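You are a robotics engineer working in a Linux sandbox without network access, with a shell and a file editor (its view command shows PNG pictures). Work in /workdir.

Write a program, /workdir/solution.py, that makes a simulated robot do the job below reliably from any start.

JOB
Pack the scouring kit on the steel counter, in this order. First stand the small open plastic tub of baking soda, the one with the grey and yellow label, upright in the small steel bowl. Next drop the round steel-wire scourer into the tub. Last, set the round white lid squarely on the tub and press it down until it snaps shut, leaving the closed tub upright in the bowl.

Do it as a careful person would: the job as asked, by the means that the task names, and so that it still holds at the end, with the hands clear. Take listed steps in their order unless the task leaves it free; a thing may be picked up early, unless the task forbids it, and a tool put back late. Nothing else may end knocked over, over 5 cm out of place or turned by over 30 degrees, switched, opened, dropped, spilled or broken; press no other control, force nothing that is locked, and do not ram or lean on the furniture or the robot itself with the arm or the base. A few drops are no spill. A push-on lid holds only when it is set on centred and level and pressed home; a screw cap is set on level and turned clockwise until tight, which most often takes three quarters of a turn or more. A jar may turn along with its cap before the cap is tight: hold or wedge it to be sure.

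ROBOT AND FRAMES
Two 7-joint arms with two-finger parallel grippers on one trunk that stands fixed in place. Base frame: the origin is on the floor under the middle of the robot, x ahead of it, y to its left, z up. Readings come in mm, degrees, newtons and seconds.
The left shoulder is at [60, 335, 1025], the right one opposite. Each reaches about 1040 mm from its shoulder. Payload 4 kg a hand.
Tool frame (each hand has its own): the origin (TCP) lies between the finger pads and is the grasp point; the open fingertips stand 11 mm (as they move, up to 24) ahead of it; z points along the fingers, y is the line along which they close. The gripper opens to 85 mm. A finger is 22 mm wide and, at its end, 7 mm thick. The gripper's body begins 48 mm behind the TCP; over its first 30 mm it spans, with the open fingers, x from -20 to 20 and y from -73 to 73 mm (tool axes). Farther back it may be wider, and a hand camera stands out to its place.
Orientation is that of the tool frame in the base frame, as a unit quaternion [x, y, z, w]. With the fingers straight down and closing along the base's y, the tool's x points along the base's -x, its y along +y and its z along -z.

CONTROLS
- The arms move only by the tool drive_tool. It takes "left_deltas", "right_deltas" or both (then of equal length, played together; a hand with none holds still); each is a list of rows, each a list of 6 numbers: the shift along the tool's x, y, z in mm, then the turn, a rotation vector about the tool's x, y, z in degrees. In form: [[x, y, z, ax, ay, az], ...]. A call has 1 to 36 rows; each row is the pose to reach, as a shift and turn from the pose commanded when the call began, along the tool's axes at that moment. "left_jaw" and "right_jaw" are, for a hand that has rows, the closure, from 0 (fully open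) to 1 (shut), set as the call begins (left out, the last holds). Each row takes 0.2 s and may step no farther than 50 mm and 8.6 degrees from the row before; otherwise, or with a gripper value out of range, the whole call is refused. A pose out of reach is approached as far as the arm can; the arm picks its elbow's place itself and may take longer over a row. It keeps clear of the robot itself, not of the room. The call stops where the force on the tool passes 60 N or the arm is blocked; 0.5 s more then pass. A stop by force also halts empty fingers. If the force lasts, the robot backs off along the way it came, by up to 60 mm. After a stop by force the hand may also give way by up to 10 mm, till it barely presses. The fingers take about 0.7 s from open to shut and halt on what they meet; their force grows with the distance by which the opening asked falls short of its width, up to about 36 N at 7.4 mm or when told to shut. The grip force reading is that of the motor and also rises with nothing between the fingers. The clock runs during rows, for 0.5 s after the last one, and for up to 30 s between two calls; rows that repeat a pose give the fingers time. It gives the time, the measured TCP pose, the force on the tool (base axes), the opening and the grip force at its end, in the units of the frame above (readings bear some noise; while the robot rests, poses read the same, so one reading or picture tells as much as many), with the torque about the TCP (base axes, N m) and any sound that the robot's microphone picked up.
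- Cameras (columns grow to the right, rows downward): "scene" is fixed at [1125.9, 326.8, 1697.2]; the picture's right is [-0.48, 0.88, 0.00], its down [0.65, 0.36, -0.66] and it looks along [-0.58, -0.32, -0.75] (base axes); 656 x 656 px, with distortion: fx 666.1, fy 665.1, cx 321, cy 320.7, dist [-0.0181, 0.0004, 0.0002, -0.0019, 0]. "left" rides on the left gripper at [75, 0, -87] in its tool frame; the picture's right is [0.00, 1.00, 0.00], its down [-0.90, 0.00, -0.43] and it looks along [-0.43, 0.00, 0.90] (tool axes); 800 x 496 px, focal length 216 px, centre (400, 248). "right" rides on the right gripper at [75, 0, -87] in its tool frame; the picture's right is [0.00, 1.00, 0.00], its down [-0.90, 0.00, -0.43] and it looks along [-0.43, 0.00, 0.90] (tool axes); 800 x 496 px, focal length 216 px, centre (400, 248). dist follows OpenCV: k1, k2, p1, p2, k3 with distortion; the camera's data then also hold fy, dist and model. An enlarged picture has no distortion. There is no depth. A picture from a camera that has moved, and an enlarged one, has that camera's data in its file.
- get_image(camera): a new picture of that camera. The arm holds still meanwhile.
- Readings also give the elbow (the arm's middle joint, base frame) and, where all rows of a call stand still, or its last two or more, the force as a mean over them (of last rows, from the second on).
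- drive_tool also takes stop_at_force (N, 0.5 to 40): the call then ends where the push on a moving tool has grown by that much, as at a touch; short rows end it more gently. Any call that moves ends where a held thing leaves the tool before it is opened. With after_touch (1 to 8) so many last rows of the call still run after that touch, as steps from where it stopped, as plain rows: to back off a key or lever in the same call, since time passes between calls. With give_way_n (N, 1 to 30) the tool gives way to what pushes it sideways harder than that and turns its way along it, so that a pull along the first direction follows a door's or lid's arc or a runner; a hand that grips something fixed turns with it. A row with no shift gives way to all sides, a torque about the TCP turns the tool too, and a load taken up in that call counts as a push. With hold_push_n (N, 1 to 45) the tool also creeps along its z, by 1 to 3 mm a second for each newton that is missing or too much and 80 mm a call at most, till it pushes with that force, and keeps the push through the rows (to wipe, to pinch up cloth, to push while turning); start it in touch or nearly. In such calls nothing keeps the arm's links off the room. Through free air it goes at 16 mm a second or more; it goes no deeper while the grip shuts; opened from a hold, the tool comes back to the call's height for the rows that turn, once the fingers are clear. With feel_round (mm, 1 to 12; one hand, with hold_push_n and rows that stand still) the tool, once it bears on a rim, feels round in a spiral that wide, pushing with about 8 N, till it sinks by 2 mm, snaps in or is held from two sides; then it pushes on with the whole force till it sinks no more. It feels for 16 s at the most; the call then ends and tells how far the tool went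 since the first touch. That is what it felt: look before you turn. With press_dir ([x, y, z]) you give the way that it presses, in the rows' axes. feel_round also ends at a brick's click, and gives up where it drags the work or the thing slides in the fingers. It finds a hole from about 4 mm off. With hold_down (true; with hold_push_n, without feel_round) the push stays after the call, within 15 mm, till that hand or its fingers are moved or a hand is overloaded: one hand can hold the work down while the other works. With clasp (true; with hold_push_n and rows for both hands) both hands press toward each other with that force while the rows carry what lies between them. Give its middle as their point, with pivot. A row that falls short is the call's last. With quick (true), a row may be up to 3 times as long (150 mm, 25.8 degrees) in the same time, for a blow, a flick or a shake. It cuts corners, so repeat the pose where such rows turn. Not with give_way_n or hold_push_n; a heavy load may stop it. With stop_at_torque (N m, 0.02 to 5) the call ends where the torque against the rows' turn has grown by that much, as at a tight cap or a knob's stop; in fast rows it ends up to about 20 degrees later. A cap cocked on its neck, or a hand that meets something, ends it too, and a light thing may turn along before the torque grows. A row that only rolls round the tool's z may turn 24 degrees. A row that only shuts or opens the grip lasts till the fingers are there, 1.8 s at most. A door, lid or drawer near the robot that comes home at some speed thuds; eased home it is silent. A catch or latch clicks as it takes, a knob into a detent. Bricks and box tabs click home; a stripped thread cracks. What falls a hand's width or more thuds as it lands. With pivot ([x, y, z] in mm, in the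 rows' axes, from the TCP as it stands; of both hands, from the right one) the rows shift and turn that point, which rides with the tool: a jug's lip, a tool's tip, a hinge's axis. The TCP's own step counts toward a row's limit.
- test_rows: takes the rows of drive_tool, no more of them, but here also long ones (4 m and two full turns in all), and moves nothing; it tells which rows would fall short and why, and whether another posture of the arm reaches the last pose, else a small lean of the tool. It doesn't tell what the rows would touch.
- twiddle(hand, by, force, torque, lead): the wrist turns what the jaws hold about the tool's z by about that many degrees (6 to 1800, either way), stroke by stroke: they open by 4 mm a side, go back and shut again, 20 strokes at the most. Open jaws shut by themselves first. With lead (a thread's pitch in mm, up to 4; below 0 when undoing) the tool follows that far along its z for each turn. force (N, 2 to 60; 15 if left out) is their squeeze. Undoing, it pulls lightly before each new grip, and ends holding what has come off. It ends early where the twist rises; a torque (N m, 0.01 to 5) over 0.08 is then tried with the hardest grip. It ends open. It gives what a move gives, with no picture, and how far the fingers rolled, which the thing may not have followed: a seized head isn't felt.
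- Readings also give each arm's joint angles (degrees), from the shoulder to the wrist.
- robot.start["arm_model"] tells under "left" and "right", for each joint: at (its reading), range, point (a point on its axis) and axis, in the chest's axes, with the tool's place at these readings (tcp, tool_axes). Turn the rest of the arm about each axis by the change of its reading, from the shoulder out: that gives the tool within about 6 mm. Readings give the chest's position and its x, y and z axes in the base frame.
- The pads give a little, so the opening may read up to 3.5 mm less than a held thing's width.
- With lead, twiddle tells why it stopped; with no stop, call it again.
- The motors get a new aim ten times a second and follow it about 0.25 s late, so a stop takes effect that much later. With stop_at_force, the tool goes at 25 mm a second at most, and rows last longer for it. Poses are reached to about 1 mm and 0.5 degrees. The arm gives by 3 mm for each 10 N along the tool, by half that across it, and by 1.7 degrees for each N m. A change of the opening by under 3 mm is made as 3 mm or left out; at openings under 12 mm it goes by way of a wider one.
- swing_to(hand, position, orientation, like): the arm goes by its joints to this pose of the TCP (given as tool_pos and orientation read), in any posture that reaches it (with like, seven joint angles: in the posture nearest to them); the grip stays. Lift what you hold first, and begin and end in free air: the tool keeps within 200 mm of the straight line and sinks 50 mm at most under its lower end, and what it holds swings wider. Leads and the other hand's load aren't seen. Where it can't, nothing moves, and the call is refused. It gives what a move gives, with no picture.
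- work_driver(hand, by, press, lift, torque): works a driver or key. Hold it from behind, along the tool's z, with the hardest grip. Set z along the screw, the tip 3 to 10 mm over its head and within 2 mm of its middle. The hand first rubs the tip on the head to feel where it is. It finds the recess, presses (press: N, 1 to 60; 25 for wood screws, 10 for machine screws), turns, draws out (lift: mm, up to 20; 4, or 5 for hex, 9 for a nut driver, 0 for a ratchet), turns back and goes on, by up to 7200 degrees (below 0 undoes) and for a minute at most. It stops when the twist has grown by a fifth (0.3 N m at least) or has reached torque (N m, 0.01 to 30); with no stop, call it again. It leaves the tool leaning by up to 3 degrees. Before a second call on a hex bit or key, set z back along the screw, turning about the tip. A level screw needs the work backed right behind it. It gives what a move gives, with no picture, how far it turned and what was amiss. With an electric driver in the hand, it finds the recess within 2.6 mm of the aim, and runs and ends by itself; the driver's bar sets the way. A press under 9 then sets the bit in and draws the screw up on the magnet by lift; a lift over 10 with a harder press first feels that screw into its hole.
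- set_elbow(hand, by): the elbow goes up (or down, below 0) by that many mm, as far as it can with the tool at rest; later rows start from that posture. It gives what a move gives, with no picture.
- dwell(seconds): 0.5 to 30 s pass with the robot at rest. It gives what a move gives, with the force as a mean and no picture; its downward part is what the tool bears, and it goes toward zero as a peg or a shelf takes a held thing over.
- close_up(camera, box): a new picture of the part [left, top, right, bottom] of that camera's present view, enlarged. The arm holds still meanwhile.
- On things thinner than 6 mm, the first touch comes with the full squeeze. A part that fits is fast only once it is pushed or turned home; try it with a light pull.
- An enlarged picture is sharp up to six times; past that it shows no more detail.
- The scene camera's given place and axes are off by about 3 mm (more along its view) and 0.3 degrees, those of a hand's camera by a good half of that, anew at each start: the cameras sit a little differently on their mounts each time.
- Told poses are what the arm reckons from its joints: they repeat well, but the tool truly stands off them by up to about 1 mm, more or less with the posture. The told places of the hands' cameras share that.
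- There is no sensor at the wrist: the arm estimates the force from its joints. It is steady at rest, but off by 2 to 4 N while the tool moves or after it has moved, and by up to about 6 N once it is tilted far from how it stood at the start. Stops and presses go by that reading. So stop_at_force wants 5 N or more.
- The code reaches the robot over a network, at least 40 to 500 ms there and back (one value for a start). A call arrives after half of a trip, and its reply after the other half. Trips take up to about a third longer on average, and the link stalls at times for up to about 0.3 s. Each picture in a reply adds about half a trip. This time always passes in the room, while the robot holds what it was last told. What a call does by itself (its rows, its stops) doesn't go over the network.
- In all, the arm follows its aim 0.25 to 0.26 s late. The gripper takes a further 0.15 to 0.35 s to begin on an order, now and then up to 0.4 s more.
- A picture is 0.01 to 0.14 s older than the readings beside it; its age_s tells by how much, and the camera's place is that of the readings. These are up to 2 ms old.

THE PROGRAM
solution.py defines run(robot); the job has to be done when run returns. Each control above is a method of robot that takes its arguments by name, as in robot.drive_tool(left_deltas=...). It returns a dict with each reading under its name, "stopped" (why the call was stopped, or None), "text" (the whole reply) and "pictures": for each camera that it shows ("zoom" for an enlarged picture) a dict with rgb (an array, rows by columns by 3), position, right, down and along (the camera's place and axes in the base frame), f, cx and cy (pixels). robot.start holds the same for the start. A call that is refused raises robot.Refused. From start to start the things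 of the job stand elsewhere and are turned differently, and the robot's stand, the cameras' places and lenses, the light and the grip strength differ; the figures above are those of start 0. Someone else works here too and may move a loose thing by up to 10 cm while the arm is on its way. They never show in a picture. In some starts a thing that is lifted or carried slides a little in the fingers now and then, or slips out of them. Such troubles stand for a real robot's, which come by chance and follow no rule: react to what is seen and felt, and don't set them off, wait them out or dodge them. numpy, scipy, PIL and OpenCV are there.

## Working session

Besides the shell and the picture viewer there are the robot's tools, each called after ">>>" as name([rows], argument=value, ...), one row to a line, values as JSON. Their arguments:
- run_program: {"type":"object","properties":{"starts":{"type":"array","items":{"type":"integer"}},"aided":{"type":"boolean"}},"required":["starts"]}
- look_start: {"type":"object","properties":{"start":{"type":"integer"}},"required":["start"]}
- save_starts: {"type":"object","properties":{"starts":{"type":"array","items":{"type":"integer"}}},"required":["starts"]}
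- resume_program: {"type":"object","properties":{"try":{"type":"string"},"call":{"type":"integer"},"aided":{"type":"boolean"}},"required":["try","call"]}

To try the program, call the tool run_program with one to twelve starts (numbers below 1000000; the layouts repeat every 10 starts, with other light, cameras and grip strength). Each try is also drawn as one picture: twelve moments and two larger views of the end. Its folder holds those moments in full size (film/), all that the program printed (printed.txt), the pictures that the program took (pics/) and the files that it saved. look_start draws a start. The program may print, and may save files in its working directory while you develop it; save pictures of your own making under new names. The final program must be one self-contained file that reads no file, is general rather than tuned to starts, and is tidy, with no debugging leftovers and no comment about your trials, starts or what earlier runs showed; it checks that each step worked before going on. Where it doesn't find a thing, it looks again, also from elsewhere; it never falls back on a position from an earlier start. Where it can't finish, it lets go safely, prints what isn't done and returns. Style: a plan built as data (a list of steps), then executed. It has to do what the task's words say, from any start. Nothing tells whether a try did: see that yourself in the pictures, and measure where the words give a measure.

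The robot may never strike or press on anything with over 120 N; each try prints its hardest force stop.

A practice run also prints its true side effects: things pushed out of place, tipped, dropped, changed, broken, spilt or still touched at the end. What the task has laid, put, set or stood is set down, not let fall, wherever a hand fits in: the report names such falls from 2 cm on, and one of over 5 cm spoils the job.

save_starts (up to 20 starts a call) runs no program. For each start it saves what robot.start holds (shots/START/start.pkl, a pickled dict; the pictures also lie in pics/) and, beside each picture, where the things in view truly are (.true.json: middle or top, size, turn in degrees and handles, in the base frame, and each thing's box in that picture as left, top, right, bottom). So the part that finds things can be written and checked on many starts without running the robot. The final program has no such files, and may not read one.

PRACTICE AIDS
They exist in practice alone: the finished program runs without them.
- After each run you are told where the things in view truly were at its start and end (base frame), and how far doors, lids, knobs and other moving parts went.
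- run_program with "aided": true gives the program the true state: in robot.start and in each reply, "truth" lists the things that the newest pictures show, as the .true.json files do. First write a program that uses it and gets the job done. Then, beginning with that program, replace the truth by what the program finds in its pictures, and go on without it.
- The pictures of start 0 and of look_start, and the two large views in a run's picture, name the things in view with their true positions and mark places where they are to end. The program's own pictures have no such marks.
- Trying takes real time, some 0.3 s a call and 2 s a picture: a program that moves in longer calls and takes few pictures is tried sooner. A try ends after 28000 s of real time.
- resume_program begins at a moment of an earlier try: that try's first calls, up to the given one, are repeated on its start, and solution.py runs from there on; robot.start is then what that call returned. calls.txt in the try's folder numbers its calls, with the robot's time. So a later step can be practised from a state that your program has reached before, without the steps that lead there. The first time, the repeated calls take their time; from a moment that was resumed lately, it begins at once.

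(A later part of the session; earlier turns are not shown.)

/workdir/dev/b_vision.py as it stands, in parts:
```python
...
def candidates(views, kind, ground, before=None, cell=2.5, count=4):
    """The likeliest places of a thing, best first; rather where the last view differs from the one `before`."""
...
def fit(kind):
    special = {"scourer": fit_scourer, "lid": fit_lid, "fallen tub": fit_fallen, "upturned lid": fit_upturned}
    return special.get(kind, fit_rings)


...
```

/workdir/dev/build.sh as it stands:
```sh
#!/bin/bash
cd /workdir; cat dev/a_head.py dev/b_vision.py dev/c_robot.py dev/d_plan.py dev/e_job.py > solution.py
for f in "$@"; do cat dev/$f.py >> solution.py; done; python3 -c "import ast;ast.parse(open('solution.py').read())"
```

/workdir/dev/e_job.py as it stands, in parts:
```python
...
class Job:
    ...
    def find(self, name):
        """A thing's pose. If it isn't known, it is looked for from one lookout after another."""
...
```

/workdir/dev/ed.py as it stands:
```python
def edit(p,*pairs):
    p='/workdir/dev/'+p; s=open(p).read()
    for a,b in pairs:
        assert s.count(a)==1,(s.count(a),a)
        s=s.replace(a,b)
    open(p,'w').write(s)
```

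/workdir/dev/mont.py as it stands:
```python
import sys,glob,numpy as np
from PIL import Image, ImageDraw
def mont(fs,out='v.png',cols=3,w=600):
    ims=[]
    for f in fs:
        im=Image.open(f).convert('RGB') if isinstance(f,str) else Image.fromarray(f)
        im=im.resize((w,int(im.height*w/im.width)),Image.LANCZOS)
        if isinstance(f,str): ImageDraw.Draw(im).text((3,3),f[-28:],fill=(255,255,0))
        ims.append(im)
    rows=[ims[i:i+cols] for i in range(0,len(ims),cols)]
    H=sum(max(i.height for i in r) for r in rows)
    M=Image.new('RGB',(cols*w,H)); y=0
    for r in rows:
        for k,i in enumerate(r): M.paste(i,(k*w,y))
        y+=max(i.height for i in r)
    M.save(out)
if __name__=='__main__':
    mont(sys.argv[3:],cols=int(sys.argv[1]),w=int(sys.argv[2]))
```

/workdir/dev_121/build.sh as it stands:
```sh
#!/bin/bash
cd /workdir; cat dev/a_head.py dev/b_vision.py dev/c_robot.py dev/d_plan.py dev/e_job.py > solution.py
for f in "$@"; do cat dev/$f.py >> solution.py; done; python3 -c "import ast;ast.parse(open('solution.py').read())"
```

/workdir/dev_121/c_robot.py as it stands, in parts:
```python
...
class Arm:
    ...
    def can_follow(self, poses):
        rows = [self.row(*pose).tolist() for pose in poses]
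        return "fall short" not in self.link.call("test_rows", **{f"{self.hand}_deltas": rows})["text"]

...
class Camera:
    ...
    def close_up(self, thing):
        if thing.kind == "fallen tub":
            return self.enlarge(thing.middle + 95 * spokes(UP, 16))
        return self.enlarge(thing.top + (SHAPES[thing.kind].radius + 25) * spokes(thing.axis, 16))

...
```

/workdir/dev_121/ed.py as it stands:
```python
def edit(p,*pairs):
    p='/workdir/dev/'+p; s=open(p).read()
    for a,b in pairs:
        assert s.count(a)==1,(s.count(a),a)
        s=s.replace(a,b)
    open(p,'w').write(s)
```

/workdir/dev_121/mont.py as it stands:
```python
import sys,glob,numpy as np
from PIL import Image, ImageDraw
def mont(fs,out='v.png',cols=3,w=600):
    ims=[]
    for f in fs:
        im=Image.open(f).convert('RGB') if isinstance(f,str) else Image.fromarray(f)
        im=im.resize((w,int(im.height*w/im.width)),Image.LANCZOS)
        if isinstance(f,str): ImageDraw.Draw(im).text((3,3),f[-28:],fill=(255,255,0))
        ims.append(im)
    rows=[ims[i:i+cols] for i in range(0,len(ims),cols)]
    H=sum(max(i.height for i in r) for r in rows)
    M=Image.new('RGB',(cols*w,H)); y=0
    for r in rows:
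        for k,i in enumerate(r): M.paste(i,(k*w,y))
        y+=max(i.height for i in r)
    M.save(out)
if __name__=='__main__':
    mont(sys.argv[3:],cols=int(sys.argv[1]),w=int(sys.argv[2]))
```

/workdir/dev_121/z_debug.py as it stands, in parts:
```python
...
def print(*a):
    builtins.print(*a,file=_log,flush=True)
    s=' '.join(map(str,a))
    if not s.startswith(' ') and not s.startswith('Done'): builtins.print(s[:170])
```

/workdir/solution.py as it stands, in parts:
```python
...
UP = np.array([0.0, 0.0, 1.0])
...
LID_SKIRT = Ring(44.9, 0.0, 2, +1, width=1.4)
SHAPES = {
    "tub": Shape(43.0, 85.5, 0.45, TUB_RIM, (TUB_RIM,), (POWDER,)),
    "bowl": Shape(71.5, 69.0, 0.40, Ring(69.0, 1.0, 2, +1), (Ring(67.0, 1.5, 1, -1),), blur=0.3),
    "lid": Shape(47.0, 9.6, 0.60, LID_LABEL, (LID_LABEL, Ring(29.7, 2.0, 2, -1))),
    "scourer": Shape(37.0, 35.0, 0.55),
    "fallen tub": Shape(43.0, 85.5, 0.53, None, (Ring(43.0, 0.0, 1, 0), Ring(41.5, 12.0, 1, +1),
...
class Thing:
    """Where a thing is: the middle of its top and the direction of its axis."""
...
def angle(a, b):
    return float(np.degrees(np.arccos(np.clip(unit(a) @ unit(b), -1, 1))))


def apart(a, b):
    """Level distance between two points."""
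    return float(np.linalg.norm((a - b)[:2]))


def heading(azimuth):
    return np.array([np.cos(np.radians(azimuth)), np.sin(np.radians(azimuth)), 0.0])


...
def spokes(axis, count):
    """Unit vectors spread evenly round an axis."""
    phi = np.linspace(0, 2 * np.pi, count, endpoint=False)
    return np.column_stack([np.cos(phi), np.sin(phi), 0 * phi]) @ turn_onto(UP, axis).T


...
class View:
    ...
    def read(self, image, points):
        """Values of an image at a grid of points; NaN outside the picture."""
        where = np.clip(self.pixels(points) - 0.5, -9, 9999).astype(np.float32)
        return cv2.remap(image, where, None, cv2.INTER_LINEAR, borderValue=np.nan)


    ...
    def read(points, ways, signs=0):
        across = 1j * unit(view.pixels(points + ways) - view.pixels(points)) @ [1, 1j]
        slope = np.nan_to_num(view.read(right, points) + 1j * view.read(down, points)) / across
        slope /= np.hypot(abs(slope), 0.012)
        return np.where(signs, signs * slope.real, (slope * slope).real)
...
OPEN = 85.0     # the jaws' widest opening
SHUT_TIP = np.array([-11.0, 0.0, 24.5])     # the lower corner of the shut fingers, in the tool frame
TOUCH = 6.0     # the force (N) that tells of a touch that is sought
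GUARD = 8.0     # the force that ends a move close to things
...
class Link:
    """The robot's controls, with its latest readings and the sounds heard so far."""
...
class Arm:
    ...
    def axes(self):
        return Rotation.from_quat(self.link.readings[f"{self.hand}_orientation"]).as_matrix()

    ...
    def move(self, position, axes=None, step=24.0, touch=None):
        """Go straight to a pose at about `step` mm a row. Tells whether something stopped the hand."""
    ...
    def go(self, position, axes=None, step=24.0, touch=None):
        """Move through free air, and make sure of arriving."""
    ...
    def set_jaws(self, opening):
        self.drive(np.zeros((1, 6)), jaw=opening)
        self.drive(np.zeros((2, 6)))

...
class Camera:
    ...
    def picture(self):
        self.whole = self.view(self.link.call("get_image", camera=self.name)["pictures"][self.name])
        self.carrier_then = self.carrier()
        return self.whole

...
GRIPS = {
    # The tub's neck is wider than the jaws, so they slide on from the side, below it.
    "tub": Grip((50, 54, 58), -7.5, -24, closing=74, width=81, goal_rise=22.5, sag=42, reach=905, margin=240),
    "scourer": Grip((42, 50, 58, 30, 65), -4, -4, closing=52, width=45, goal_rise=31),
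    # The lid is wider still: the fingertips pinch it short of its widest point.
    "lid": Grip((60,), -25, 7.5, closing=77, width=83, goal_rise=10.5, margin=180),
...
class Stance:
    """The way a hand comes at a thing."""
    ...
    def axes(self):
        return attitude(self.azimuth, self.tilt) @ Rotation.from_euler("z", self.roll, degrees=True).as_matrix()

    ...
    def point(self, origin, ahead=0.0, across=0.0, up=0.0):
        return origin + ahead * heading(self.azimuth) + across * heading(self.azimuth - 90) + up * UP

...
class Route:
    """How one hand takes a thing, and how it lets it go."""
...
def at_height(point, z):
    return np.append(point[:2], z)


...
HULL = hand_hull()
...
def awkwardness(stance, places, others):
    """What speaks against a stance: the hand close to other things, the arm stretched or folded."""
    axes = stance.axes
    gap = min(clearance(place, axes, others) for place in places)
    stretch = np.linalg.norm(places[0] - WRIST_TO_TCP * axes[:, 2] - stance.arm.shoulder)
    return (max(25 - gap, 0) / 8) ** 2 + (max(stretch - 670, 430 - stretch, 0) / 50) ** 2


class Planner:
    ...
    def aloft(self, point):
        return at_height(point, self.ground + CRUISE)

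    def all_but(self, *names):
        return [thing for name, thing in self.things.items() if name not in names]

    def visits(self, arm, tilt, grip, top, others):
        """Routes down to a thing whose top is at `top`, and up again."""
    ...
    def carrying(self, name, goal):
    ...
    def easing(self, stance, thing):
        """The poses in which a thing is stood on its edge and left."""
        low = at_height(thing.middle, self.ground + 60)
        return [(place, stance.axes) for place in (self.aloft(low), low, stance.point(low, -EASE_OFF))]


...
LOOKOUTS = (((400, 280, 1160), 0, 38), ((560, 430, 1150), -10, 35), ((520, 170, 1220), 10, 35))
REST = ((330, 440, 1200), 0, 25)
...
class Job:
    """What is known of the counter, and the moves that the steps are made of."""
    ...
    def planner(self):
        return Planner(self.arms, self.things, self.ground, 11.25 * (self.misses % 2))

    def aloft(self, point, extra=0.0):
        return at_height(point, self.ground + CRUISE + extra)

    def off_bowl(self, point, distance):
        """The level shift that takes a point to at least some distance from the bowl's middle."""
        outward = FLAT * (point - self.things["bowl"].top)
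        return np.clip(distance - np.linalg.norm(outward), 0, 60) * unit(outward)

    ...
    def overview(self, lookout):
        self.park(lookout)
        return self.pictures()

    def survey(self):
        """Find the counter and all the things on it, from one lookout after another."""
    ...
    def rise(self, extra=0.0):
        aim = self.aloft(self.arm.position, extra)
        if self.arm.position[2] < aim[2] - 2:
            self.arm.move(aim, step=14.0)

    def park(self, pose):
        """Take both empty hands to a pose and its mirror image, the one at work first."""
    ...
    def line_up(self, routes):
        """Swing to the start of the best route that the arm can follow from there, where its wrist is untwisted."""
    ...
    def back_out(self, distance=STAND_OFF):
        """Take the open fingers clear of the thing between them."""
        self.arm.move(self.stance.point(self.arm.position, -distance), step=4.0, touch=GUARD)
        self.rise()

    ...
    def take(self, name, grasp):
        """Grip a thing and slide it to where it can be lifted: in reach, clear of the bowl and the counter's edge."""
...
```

```bash
cd /workdir && cat > dev/q22.py <<'EOF'


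# ---------------- dev only: righting trials
np.set_printoptions(precision=0, suppress=True, linewidth=170)
TRUTH={}; LOG=[]
_call=Link.call
def _dcall(self,control,**a):
    r=_call(self,control,**a)
    for t in r.get('truth') or []:
        if t['name'] in ('lid','tub/cap'): TRUTH['lid']=t
    if control=='drive_tool':
        if 'left the' in str(r.get('stopped')): LOG.append('slip')
        elif r.get('stopped'): LOG.append('stop')
        if 'out of reach' in r['text']: LOG.append('short')
    return r
Link.call=_dcall
def lid_state(job):
    job.park(REST); TRUTH.clear(); job.cameras['scene'].picture()
    if not TRUTH: job.overview(LOOKOUTS[0])
    if not TRUTH: return None
    c,t=np.array(TRUTH['lid']['centre']),TRUTH['lid'].get('tilt',0)
    if abs(c[2]-809)>4: print('odd',c,t); return None
    job.things['lid']=Thing('lid' if t<90 else 'upturned lid',at_height(c,job.ground+9.6)); return job.things['lid']
def flip(job,spot):
    job.things['spot']=Thing('tub',at_height(spot,job.ground+10)); 
    routes=list(job.planner.carrying('lid','spot')); job.things.pop('spot')
    job.line_up([replace(r,poses=r.poses[1:]) for r in routes]); job.arm.set_jaws(OPEN); job.take('lid',Job.grasp_lid)
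    job.arm.go(job.aloft(job.arm.position),step=14.); job.stance=job.route.giving
    job.arm.go(job.aloft(spot),job.stance.axes)
    j7=job.link.readings[job.arm.hand+'_joint angles'][6]
    job.stance=replace(job.stance,tilt=70,roll=-150*np.sign(j7 or 1))
    job.arm.move(job.aloft(spot),job.stance.axes); job.arm.move(at_height(spot,job.ground+85),step=8.,touch=GUARD)
    job.arm.set_jaws(OPEN); job.back_out(60)
def routes_for(self,v):
    lid, others = self.things["lid"], self.all_but("lid"); grip = GRIPS[lid.kind]
    for arm, side in product(self.arms, (1, -1)):
        for route in self.visits(arm, v.get('take',62), grip, lid.top, others):
            pinch = route.taking.point(lid.top, grip.ahead, -side * LID_SKIRT.radius, grip.up)
            giving = replace(route.taking, tilt=v['tilt'], roll=v['roll'] * side)
            yield Route(route.cost + awkwardness(route.taking, [pinch], others)+rng.uniform(0,.5), route.taking, giving, route.poses + self.easing(giving, lid))
def trial(job,name):
    v=VARIANTS[name]; start=job.things['lid'].top
    job.line_up(routes_for(job.planner,v)); job.arm.set_jaws(OPEN); job.take('lid',Job.grasp_upturned_lid); LOG.clear()
    side=np.sign(job.route.giving.roll)
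    if not job.arm.move(job.aloft(job.arm.position),step=14.):
        job.stance=job.route.giving; spot=job.stance.point(job.source.middle,v.get('drag',45))
        job.arm.move(job.aloft(spot+job.off_bowl(spot,150)),job.stance.axes)
    job.arm.move(at_height(job.arm.position,job.ground+v['height']),step=2.0,touch=TOUCH)
    p=job.arm.position; st=job.stance; joints=np.array(job.link.readings[job.arm.hand+'_joint angles']); elbow=job.link.readings[job.arm.hand+'_elbow'][2]
    job.arm.set_jaws(v['open'])
    for ahead,across,h,tilt,roll in v.get('ease',()):
        job.stance=replace(st,tilt=tilt,roll=roll*side)
        job.arm.move(at_height(st.point(p,ahead,across*side),job.ground+h),job.stance.axes,step=3.,touch=GUARD)
    job.back_out(v['back']); log=list(LOG)
    lid=lid_state(job)
    off=lid and np.array([(lid.top-p)@heading(st.azimuth),side*(lid.top-p)@heading(st.azimuth-90)])
    print('TRIAL',name,'LOST' if not lid else 'UP' if lid.kind=='lid' else 'DOWN',off,'h',round(p[2]-job.ground),*log,'j7',round(joints[6]),'elbow',round(elbow))
    return lid
def run(robot):
    global rng
    job=Job(robot); job.survey(); seed=int(abs(job.untouched.eye).sum()*10); rng=np.random.default_rng(seed)
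    others=job.planner.all_but('lid')
    spots=[np.array([x,y,0.]) for x in np.arange(job.edge+230,min(job.edge+360,880),20) for y in range(-330,431,20)]
    spot=max(spots,key=lambda s:min(min(apart(s-d*heading(0),o.top)-SHAPES[o.kind].radius for o in others for d in (0,100)),200)-abs(abs(s[1])-250)/20)
    names=list(VARIANTS); k=seed%len(names); n=0; lid=job.things['lid']
    for _ in range(3*COUNT):
        if not lid or n==COUNT: break
        try:
            if lid.kind=='lid': flip(job,spot); lid=lid_state(job)
            else: lid=trial(job,names[(k+n)%len(names)]); n+=1
        except Setback as s:
            print('setback',s); job.misses+=1
            if job.stance: job.arm.set_jaws(OPEN); job.rise()
            lid=lid_state(job)
    job.park(REST)
EOF
cat > dev/k.py <<'EOF'
COUNT=8
VARIANTS={'A':dict(tilt=76,roll=128,height=79,open=22,back=70),
 'B':dict(tilt=65,roll=156,height=61,open=22,back=70),
 'C':dict(tilt=76,roll=128,height=79,open=22,ease=[(-35,-35,45,45,128)],back=50),
 'D':dict(tilt=69,roll=145,height=68,open=30,ease=[(-35,-20,42,42,145)],back=50)}
EOF
python3 - <<'EOF'
import numpy as np
exec(open('/workdir/solution.py').read())
for side in (1,-1):
    t=Stance(None,0,62); g=Stance(None,0,76,128*side); n=g.axes@(UP@t.axes)
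    c=g.axes@((side*44.9*heading(-90))@t.axes)
    print(side,'open side faces: ahead',n@heading(0),'across*side',side*n@heading(-90),'up',n[2],'centre',c)
for t,r in ((65,156),(69,145),(76,128)):
    A=Stance(None,0,62).axes; B=Stance(None,0,t,r).axes
    fc=A@SHUT_TIP+44.9*heading(-90)-1.5*UP
    pts=np.concatenate([fc+47*spokes(UP,32)+z*UP for z in (-2,7.6)])@A@B.T
    print(t,r,'lean',angle(-(B@(UP@A)),UP),'low',pts[:,2].min(),'hull',(HULL[HULL[:,2]<-40]@B[2]).min())
EOF
dev/build.sh q22 k
```

```text
1 open side faces: ahead -0.5870342235482509 across*side 0.6957721980440043 up -0.4138742185883501 centre [ -8.55960378  27.64320024 -34.33069565]
-1 open side faces: ahead -0.5870342235482509 across*side 0.6957721980440043 up -0.4138742185883501 centre [ -8.55960378 -27.64320024 -34.33069565]
65 156 lean 57.81652678115018 low -60.75866152220217 hull -51.68808258413999
69 145 lean 59.53675077670407 low -67.88161565062654 hull -54.6867242504122
76 128 lean 65.55155934646059 low -78.99194592753362 hull -56.15127603138266
```

```bash
cd /workdir && sed -i 's/(-35,-35,45,45,128)/(-35,35,45,45,128)/; s/(-35,-20,42,42,145)/(-35,20,42,42,145)/' dev/k.py && dev/build.sh q22 k
```

```text
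(no output)
```

>>> run_program(starts=[161,162,163,164,165,167], aided=true)

```text
start 161: the program ran to its end; ended at 98 s after 45 calls; force stops 0; side effects: none; picture: runs/126_start161/film.png
truly, at the start (base frame, mm): baking soda tub middle [802.0, -23.0, 847.0], turned -35.0 degrees; small steel bowl middle [534.0, 158.0, 839.0], turned -38.0 degrees; steel scourer middle [649.0, -311.0, 822.0], turned 45.0 degrees
truly, at the end (base frame, mm): baking soda tub middle [802.0, -23.0, 847.0], turned -35.0 degrees; small steel bowl middle [534.0, 158.0, 839.0], turned -38.0 degrees; steel scourer middle [649.0, -311.0, 822.0], turned 45.0 degrees

start 162: the program ran to its end; ended at 107 s after 46 calls; force stops 0; side effects: none; picture: runs/126_start162/film.png
truly, at the start (base frame, mm): baking soda tub middle [797.0, -9.0, 847.0], turned -98.0 degrees; small steel bowl middle [808.0, 171.0, 839.0], turned 39.0 degrees; steel scourer middle [540.0, -329.0, 822.0], turned 13.0 degrees; lid middle [539.0, 300.0, 809.0], turned -90.0 degrees
truly, at the end (base frame, mm): baking soda tub middle [797.0, -9.0, 847.0], turned -98.0 degrees; small steel bowl middle [808.0, 171.0, 839.0], turned 39.0 degrees; steel scourer middle [540.0, -329.0, 822.0], turned 13.0 degrees

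start 163: the program ran to its end; ended at 87 s after 42 calls; force stops 0; side effects: none; picture: runs/126_start163/film.png
truly, at the start (base frame, mm): baking soda tub middle [654.0, -219.0, 847.0], turned -14.0 degrees; small steel bowl middle [810.0, 90.0, 839.0], turned -25.0 degrees; steel scourer middle [670.0, -90.0, 822.0], turned 31.0 degrees; lid middle [513.0, 200.0, 809.0], turned -90.0 degrees
truly, at the end (base frame, mm): baking soda tub middle [654.0, -219.0, 847.0], turned -14.0 degrees; small steel bowl middle [810.0, 90.0, 839.0], turned -25.0 degrees; steel scourer middle [670.0, -90.0, 822.0], turned 31.0 degrees
setback the right hand was stopped on its way

start 164: the program ran to its end; ended at 84 s after 42 calls; force stops 0; side effects: none; picture: runs/126_start164/film.png
truly, at the start (base frame, mm): baking soda tub middle [693.0, 85.0, 847.0], turned -143.0 degrees; small steel bowl middle [865.0, 295.0, 839.0], turned -118.0 degrees; steel scourer middle [824.0, -186.0, 822.0], turned -128.0 degrees
truly, at the end (base frame, mm): baking soda tub middle [693.0, 85.0, 847.0], turned -143.0 degrees; small steel bowl middle [865.0, 295.0, 839.0], turned -118.0 degrees; steel scourer middle [824.0, -186.0, 822.0], turned -128.0 degrees
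setback the right hand was stopped on its way

start 165: the program ran to its end; ended at 120 s after 46 calls; force stops 0; side effects: none; picture: runs/126_start165/film.png
truly, at the start (base frame, mm): baking soda tub middle [620.0, 0.0, 847.0], turned -171.0 degrees; small steel bowl middle [763.0, -36.0, 839.0], turned -91.0 degrees; steel scourer middle [762.0, -475.0, 822.0], turned 82.0 degrees; lid middle [668.0, 200.0, 809.0], turned -90.0 degrees
truly, at the end (base frame, mm): baking soda tub middle [620.0, 0.0, 847.0], turned -171.0 degrees; small steel bowl middle [763.0, -36.0, 839.0], turned -91.0 degrees; steel scourer middle [762.0, -475.0, 822.0], turned 82.0 degrees

start 167: the program ran to its end; ended at 113 s after 46 calls; force stops 0; side effects: none; picture: runs/126_start167/film.png
truly, at the start (base frame, mm): baking soda tub middle [827.0, -165.0, 847.0], turned 49.0 degrees; small steel bowl middle [798.0, 170.0, 839.0], turned -80.0 degrees; steel scourer middle [741.0, -327.0, 822.0], turned -34.0 degrees
truly, at the end (base frame, mm): baking soda tub middle [827.0, -165.0, 847.0], turned 49.0 degrees; small steel bowl middle [798.0, 170.0, 839.0], turned -80.0 degrees; steel scourer middle [741.0, -327.0, 822.0], turned -34.0 degrees
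```

```bash
cd /workdir && python3 - <<'EOF'
import sys; sys.path.insert(0,'dev')
from ed import edit
edit('q22.py',
('''    job.park(REST); TRUTH.clear(); job.cameras['scene'].picture()
    if not TRUTH: job.overview(LOOKOUTS[0])
    if not TRUTH: return None
    c,t=np.array(TRUTH['lid']['centre']),TRUTH['lid'].get('tilt',0)
    if abs(c[2]-809)>4: print('odd',c,t); return None
    job.things['lid']=Thing('lid' if t<90 else 'upturned lid',at_height(c,job.ground+9.6)); return job.things['lid']
''','''    job.things.pop('lid',None); views=job.overview(LOOKOUTS[0])
    for guess in candidates(views,'upturned lid',job.ground,count=4):
        if any(apart(guess.top,o.top)<75 for o in job.things.values()): continue
        view=job.cameras['left' if guess.top[1]>0 else 'right'].close_up(guess)
        for kind in ('lid','upturned lid'):
            f=fit(kind)(view,replace(guess,kind=kind))
            if f.support>=.6 and abs(f.top[2]-guess.top[2])<20: job.things['lid']=f; return f
    try: return job.find('lid') if job.find('lid').kind!='leaning lid' else None
    except Failure: return None
'''),
("print('setback',s); job.misses+=1","print('setback',s,str(job.link.readings.get('stopped'))[-90:],job.stance and job.arm.position); job.misses+=1"))
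EOF
dev/build.sh q22 k; tail -n 12 runs/126_start163/calls.txt | tr '\n' ' '
```

```text
31 67.5 s drive_tool 32 68.5 s drive_tool 33 69.9 s drive_tool 34 74.1 s swing_to 35 74.3 s get_image 36 77.2 s swing_to 37 80.1 s swing_to 38 80.3 s get_image 39 80.5 s get_image 40 80.7 s get_image 41 83.7 s swing_to 42 86.6 s swing_to 
```

>>> run_program(starts=[160,161,162,163,164,165,167,170], aided=true)

```text
start 160: the program ran to its end; ended at 1455 s after 597 calls; force stops 0; side effects: none; picture: runs/127_start160/film.png
truly, at the start (base frame, mm): baking soda tub middle [787.0, -154.0, 847.0], turned -60.0 degrees; small steel bowl middle [851.0, 103.0, 839.0], turned -41.0 degrees; steel scourer middle [667.0, -2.0, 822.0], turned 145.0 degrees
truly, at the end (base frame, mm): baking soda tub middle [787.0, -154.0, 847.0], turned -60.0 degrees; small steel bowl middle [851.0, 103.0, 839.0], turned -41.0 degrees; steel scourer middle [667.0, -2.0, 822.0], turned 145.0 degrees
TRIAL C UP [-12. -18.] h 80 j7 -88 elbow 1193
TRIAL D UP [-10. -36.] h 68 j7 -64 elbow 1093
setback the lid was not gripped None [821. 282. 969.]
TRIAL A UP [-47. -24.] h 79 j7 73 elbow 1148
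TRIAL B UP [-31. -51.] h 61 j7 90 elbow 1177
TRIAL C UP [ -5. -21.] h 80 j7 -70 elbow 1123
TRIAL D UP [ -9. -43.] h 68 j7 82 elbow 1161
TRIAL A UP [-35. -27.] h 80 j7 84 elbow 1187
setback the lid is not where it was None [792. 488. 966.]
TRIAL B UP [-15. -56.] h 60 j7 78 elbow 1144

start 161: the program ran to its end; ended at 1141 s after 599 calls; force stops 0; side effects: none; picture: runs/127_start161/film.png
truly, at the start (base frame, mm): baking soda tub middle [802.0, -23.0, 847.0], turned -35.0 degrees; small steel bowl middle [534.0, 158.0, 839.0], turned -38.0 degrees; steel scourer middle [649.0, -311.0, 822.0], turned 45.0 degrees
truly, at the end (base frame, mm): baking soda tub middle [802.0, -23.0, 847.0], turned -35.0 degrees; small steel bowl middle [534.0, 158.0, 839.0], turned -38.0 degrees; steel scourer middle [649.0, -311.0, 822.0], turned 45.0 degrees
TRIAL D DOWN [91. 22.] h 128 stop j7 -90 elbow 1242
TRIAL A UP [-39. -18.] h 80 j7 62 elbow 1103
setback the lid is not where it was None [847. 528. 967.]
setback the lid was not gripped None [855. 512. 969.]
setback the lid is not where it was None [870. 521. 968.]
TRIAL B UP [-15. -50.] h 62 j7 -119 elbow 1258
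TRIAL C UP [ -8. -22.] h 79 j7 -140 elbow 1141
setback the lid is not where it was None [713. 482. 967.]
setback the lid is not where it was None [720. 486. 967.]
setback the lid is not where it was None [713. 483. 967.]
setback the lid is not where it was None [721. 487. 967.]
setback the lid is not where it was None [713. 483. 966.]
setback the lid is not where it was None [719. 486. 967.]
setback the lid is not where it was None [713. 483. 967.]
setback the lid is not where it was None [720. 486. 967.]
setback the lid is not where it was None [712. 482. 967.]
setback the lid is not where it was None [720. 487. 966.]
setback the lid is not where it was None [713. 483. 966.]
setback the lid is not where it was None [720. 486. 967.]
setback the lid is not where it was None [713. 483. 966.]
setback the lid is not where it was None [721. 486. 967.]

start 162: the program ran to its end; ended at 904 s after 422 calls; force stops 0; side effects: none; picture: runs/127_start162/film.png
truly, at the start (base frame, mm): baking soda tub middle [797.0, -9.0, 847.0], turned -98.0 degrees; small steel bowl middle [808.0, 171.0, 839.0], turned 39.0 degrees; steel scourer middle [540.0, -329.0, 822.0], turned 13.0 degrees; lid middle [539.0, 300.0, 809.0], turned -90.0 degrees
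truly, at the end (base frame, mm): baking soda tub middle [797.0, -9.0, 847.0], turned -98.0 degrees; small steel bowl middle [808.0, 171.0, 839.0], turned 39.0 degrees; steel scourer middle [540.0, -329.0, 822.0], turned 13.0 degrees
TRIAL A DOWN [15. 44.] h 79 slip j7 4 elbow 1306
TRIAL B DOWN [  37. -107.] h 61 slip j7 -80 elbow 1300
TRIAL C UP [-11. -20.] h 79 j7 95 elbow 1223
TRIAL D DOWN [19. 44.] h 68 slip j7 20 elbow 1185
TRIAL A DOWN [15. 34.] h 78 slip j7 -37 elbow 1137
TRIAL B UP [-10. -55.] h 61 j7 -94 elbow 1098
TRIAL C UP [-10. -20.] h 79 j7 -120 elbow 1260
setback the left hand was stopped on its way ow 6 (left hand): the held thing left the tool; the commanded pose is now the measured one [697. 429. 969.]
TRIAL D UP [-10. -38.] h 68 j7 -12 elbow 1026

start 163: the program ran to its end; ended at 1413 s after 694 calls; force stops 0; side effects: none; picture: runs/127_start163/film.png
truly, at the start (base frame, mm): baking soda tub middle [654.0, -219.0, 847.0], turned -14.0 degrees; small steel bowl middle [810.0, 90.0, 839.0], turned -25.0 degrees; steel scourer middle [670.0, -90.0, 822.0], turned 31.0 degrees; lid middle [513.0, 200.0, 809.0], turned -90.0 degrees
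truly, at the end (base frame, mm): baking soda tub middle [654.0, -219.0, 847.0], turned -14.0 degrees; small steel bowl middle [811.0, 90.0, 839.0], turned -24.0 degrees; steel scourer middle [670.0, -90.0, 822.0], turned 31.0 degrees
TRIAL B UP [-11. -49.] h 61 j7 -103 elbow 1187
TRIAL C DOWN [16. 41.] h 79 slip j7 0 elbow 1245
TRIAL D UP [-12. -43.] h 69 j7 82 elbow 1158
setback the right hand was stopped on its way w 6 (right hand): the held thing left the tool; the commanded pose is now the measured one [635. 323. 894.]
setback the right hand was stopped on its way w 7 (right hand): the held thing left the tool; the commanded pose is now the measured one [651. 331. 920.]
setback the right hand was stopped on its way w 6 (right hand): the held thing left the tool; the commanded pose is now the measured one [648. 334. 898.]
setback the right hand was stopped on its way w 6 (right hand): the held thing left the tool; the commanded pose is now the measured one [655. 334. 896.]
setback the right hand was stopped on its way w 7 (right hand): the held thing left the tool; the commanded pose is now the measured one [666. 349. 907.]
setback the right hand was stopped on its way  11 (right hand): the held thing left the tool; the commanded pose is now the measured one [678. 351. 968.]
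TRIAL A DOWN [-124. -287.] h 80 j7 47 elbow 1052
TRIAL B UP [-16. -52.] h 61 j7 71 elbow 1128
setback the right hand was stopped on its way  11 (right hand): the held thing left the tool; the commanded pose is now the measured one [650. 315. 968.]
TRIAL C DOWN [ 49. -76.] h 79 slip j7 -65 elbow 1119
TRIAL D UP [-43. -26.] h 77 short stop short j7 92 elbow 1030
setback the lid is not where it was None [605. 459. 970.]
setback the lid is not where it was None [610. 466. 969.]
setback the lid is not where it was None [606. 459. 970.]
setback the lid is not where it was None [609. 468. 971.]
setback the lid is not where it was None [606. 461. 969.]

start 164: the program ran to its end; ended at 1435 s after 742 calls; force stops 0; side effects: tub/cap was dropped, not set down; picture: runs/127_start164/film.png
truly, at the start (base frame, mm): baking soda tub middle [693.0, 85.0, 847.0], turned -143.0 degrees; small steel bowl middle [865.0, 295.0, 839.0], turned -118.0 degrees; steel scourer middle [824.0, -186.0, 822.0], turned -128.0 degrees
truly, at the end (base frame, mm): baking soda tub middle [693.0, 85.0, 847.0], turned -143.0 degrees; small steel bowl middle [919.0, 240.0, 839.0], turned -119.0 degrees; steel scourer middle [824.0, -186.0, 822.0], turned -128.0 degrees
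setback the right hand was stopped on its way w 5 (right hand): the held thing left the tool; the commanded pose is now the measured one [688. 245. 867.]
setback the lid was not gripped None [675. 246. 969.]
setback the right hand was stopped on its way w 6 (right hand): the held thing left the tool; the commanded pose is now the measured one [714. 265. 895.]
TRIAL D UP [ -6. -40.] h 67 j7 -73 elbow 1123
TRIAL A DOWN [16. 44.] h 79 slip j7 -2 elbow 1223
TRIAL B DOWN [15. 40.] h 61 slip j7 0 elbow 1209
TRIAL C UP [ -8. -22.] h 80 j7 96 elbow 1211
setback the right hand was stopped on its way w 8 (right hand): the held thing left the tool; the commanded pose is now the measured one [ 874. -319.  926.]
setback the right hand was stopped on its way w 3 (right hand): the held thing left the tool; the commanded pose is now the measured one [ 883. -320.  968.]
setback the lid was not gripped None [ 944. -430.  969.]
TRIAL D UP [-18. -41.] h 69 j7 164 elbow 1020
TRIAL A DOWN [10. 39.] h 79 slip j7 1 elbow 1253
TRIAL B UP [-13. -51.] h 62 j7 101 elbow 1204
setback the right hand was stopped on its way  11 (right hand): the held thing left the tool; the commanded pose is now the measured one [ 901. -319.  970.]
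TRIAL C DOWN [  42. -124.] h 79 slip j7 -48 elbow 1168

start 165: the program ran to its end; ended at 1342 s after 537 calls; force stops 0; side effects: none; picture: runs/127_start165/film.png
truly, at the start (base frame, mm): baking soda tub middle [620.0, 0.0, 847.0], turned -171.0 degrees; small steel bowl middle [763.0, -36.0, 839.0], turned -91.0 degrees; steel scourer middle [762.0, -475.0, 822.0], turned 82.0 degrees; lid middle [668.0, 200.0, 809.0], turned -90.0 degrees
truly, at the end (base frame, mm): baking soda tub middle [620.0, 0.0, 847.0], turned -171.0 degrees; small steel bowl middle [763.0, -36.0, 839.0], turned -91.0 degrees; steel scourer middle [762.0, -475.0, 822.0], turned 82.0 degrees
TRIAL B UP [ -9. -54.] h 62 j7 94 elbow 1192
TRIAL C UP [ -5. -24.] h 79 j7 84 elbow 1188
TRIAL D UP [-13. -41.] h 68 j7 -77 elbow 1135
TRIAL A UP [-52. -22.] h 79 j7 -100 elbow 1229
TRIAL B UP [-21. -54.] h 61 j7 -84 elbow 1148
TRIAL C UP [-12. -24.] h 80 j7 -98 elbow 1222
TRIAL D UP [ -5. -41.] h 69 j7 -74 elbow 1127
TRIAL A UP [-58. -23.] h 79 j7 -100 elbow 1230

start 167: the program ran to its end; ended at 1106 s after 549 calls; force stops 0; side effects: pressed on red cabinet with the arm or base; picture: runs/127_start167/film.png
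truly, at the start (base frame, mm): baking soda tub middle [827.0, -165.0, 847.0], turned 49.0 degrees; small steel bowl middle [798.0, 170.0, 839.0], turned -80.0 degrees; steel scourer middle [741.0, -327.0, 822.0], turned -34.0 degrees
truly, at the end (base frame, mm): baking soda tub middle [827.0, -165.0, 847.0], turned 49.0 degrees; small steel bowl middle [798.0, 170.0, 839.0], turned -80.0 degrees; steel scourer middle [741.0, -327.0, 822.0], turned -34.0 degrees
TRIAL B UP [-32. -47.] h 61 j7 -106 elbow 1218
TRIAL C UP [ -9. -21.] h 79 j7 116 elbow 1255
setback the lid is not where it was None [730. 534. 969.]
setback the lid is not where it was None [723. 530. 967.]
setback the lid is not where it was None [731. 533. 967.]
setback the lid is not where it was None [722. 528. 965.]
setback the lid is not where it was None [731. 534. 968.]
setback the lid is not where it was None [723. 528. 966.]
setback the lid is not where it was None [730. 536. 966.]
setback the lid is not where it was None [724. 528. 966.]
setback the lid is not where it was None [732. 535. 966.]
setback the lid is not where it was None [723. 528. 967.]
setback the lid is not where it was None [731. 536. 967.]
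setback the lid is not where it was None [723. 530. 967.]
setback the lid is not where it was None [731. 535. 966.]
setback the lid is not where it was None [723. 527. 966.]
setback the lid is not where it was None [730. 536. 965.]
setback the lid is not where it was None [723. 528. 965.]
setback the lid is not where it was None [731. 533. 969.]
setback the lid is not where it was None [722. 527. 966.]
setback the lid is not where it was None [730. 532. 969.]
setback the lid is not where it was None [723. 528. 966.]

start 170: the program ran to its end; ended at 847 s after 388 calls; force stops 0; side effects: tub/cap was dropped, not set down; picture: runs/127_start170/film.png
truly, at the start (base frame, mm): baking soda tub middle [787.0, -154.0, 847.0], turned -60.0 degrees; small steel bowl middle [851.0, 103.0, 839.0], turned -41.0 degrees; steel scourer middle [667.0, -2.0, 822.0], turned 145.0 degrees
truly, at the end (base frame, mm): baking soda tub middle [787.0, -154.0, 847.0], turned -60.0 degrees; small steel bowl middle [851.0, 103.0, 839.0], turned -41.0 degrees; steel scourer middle [667.0, -2.0, 822.0], turned 145.0 degrees
TRIAL C DOWN [15. 41.] h 79 slip j7 6 elbow 1294
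TRIAL D DOWN [12. 37.] h 68 slip j7 7 elbow 1287
TRIAL A DOWN [-43. -92.] h 79 j7 89 elbow 1200
TRIAL B DOWN [ 7. 45.] h 61 slip j7 -4 elbow 1279
TRIAL C UP [ -3. -27.] h 80 j7 65 elbow 1115
setback the left hand was stopped on its way ow 6 (left hand): the held thing left the tool; the commanded pose is now the measured one [873. 419. 900.]
TRIAL D DOWN [ 6. 43.] h 68 slip j7 -1 elbow 1271
TRIAL A DOWN [13. 31.] h 79 slip j7 -1 elbow 1281
TRIAL B DOWN [12. 43.] h 61 slip j7 3 elbow 1274
```

```bash
cd /workdir; f=""; for s in 161 163 167; do P=runs/127_start$s/pics; f="$f $(ls $P/*_left.png | tail -1) $(ls $P/*_zoom.png | tail -3 | head -2| tr '\n' ' ')"; done; python3 dev/mont.py 3 530 $f; for s in 161 163 167; do tail -n 16 runs/127_start$s/calls.txt | awk '{printf "%s:%s:%s ", $1,$2,$4}' | sed 's/drive_tool/D/g;s/close_up/c/g;s/get_image/I/g;s/swing_to/S/g;s/test_rows/T/g'; echo; done
```

```text
584:1113.5:D 585:1113.6:c 586:1114.7:D 587:1119.9:D 588:1123.2:D 589:1124.0:D 590:1125.0:D 591:1126.3:D 592:1132.2:S 593:1135.1:S 594:1135.2:I 595:1135.3:I 596:1135.4:I 597:1135.7:c 598:1138.6:S 599:1141.5:S 
679:1384.0:D 680:1384.2:c 681:1385.3:D 682:1390.7:D 683:1394.9:D 684:1395.7:D 685:1396.8:D 686:1398.2:D 687:1402.9:S 688:1405.8:S 689:1406.0:I 690:1406.2:I 691:1406.4:I 692:1406.8:c 693:1409.8:S 694:1412.7:S 
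534:1075.1:c 535:1076.4:D 536:1081.8:D 537:1085.3:D 538:1086.3:D 539:1087.4:D 540:1088.3:D 541:1089.8:D 542:1095.8:S 543:1098.8:S 544:1099.0:I 545:1099.3:I 546:1099.6:I 547:1100.1:c 548:1103.2:S 549:1106.3:S 
```

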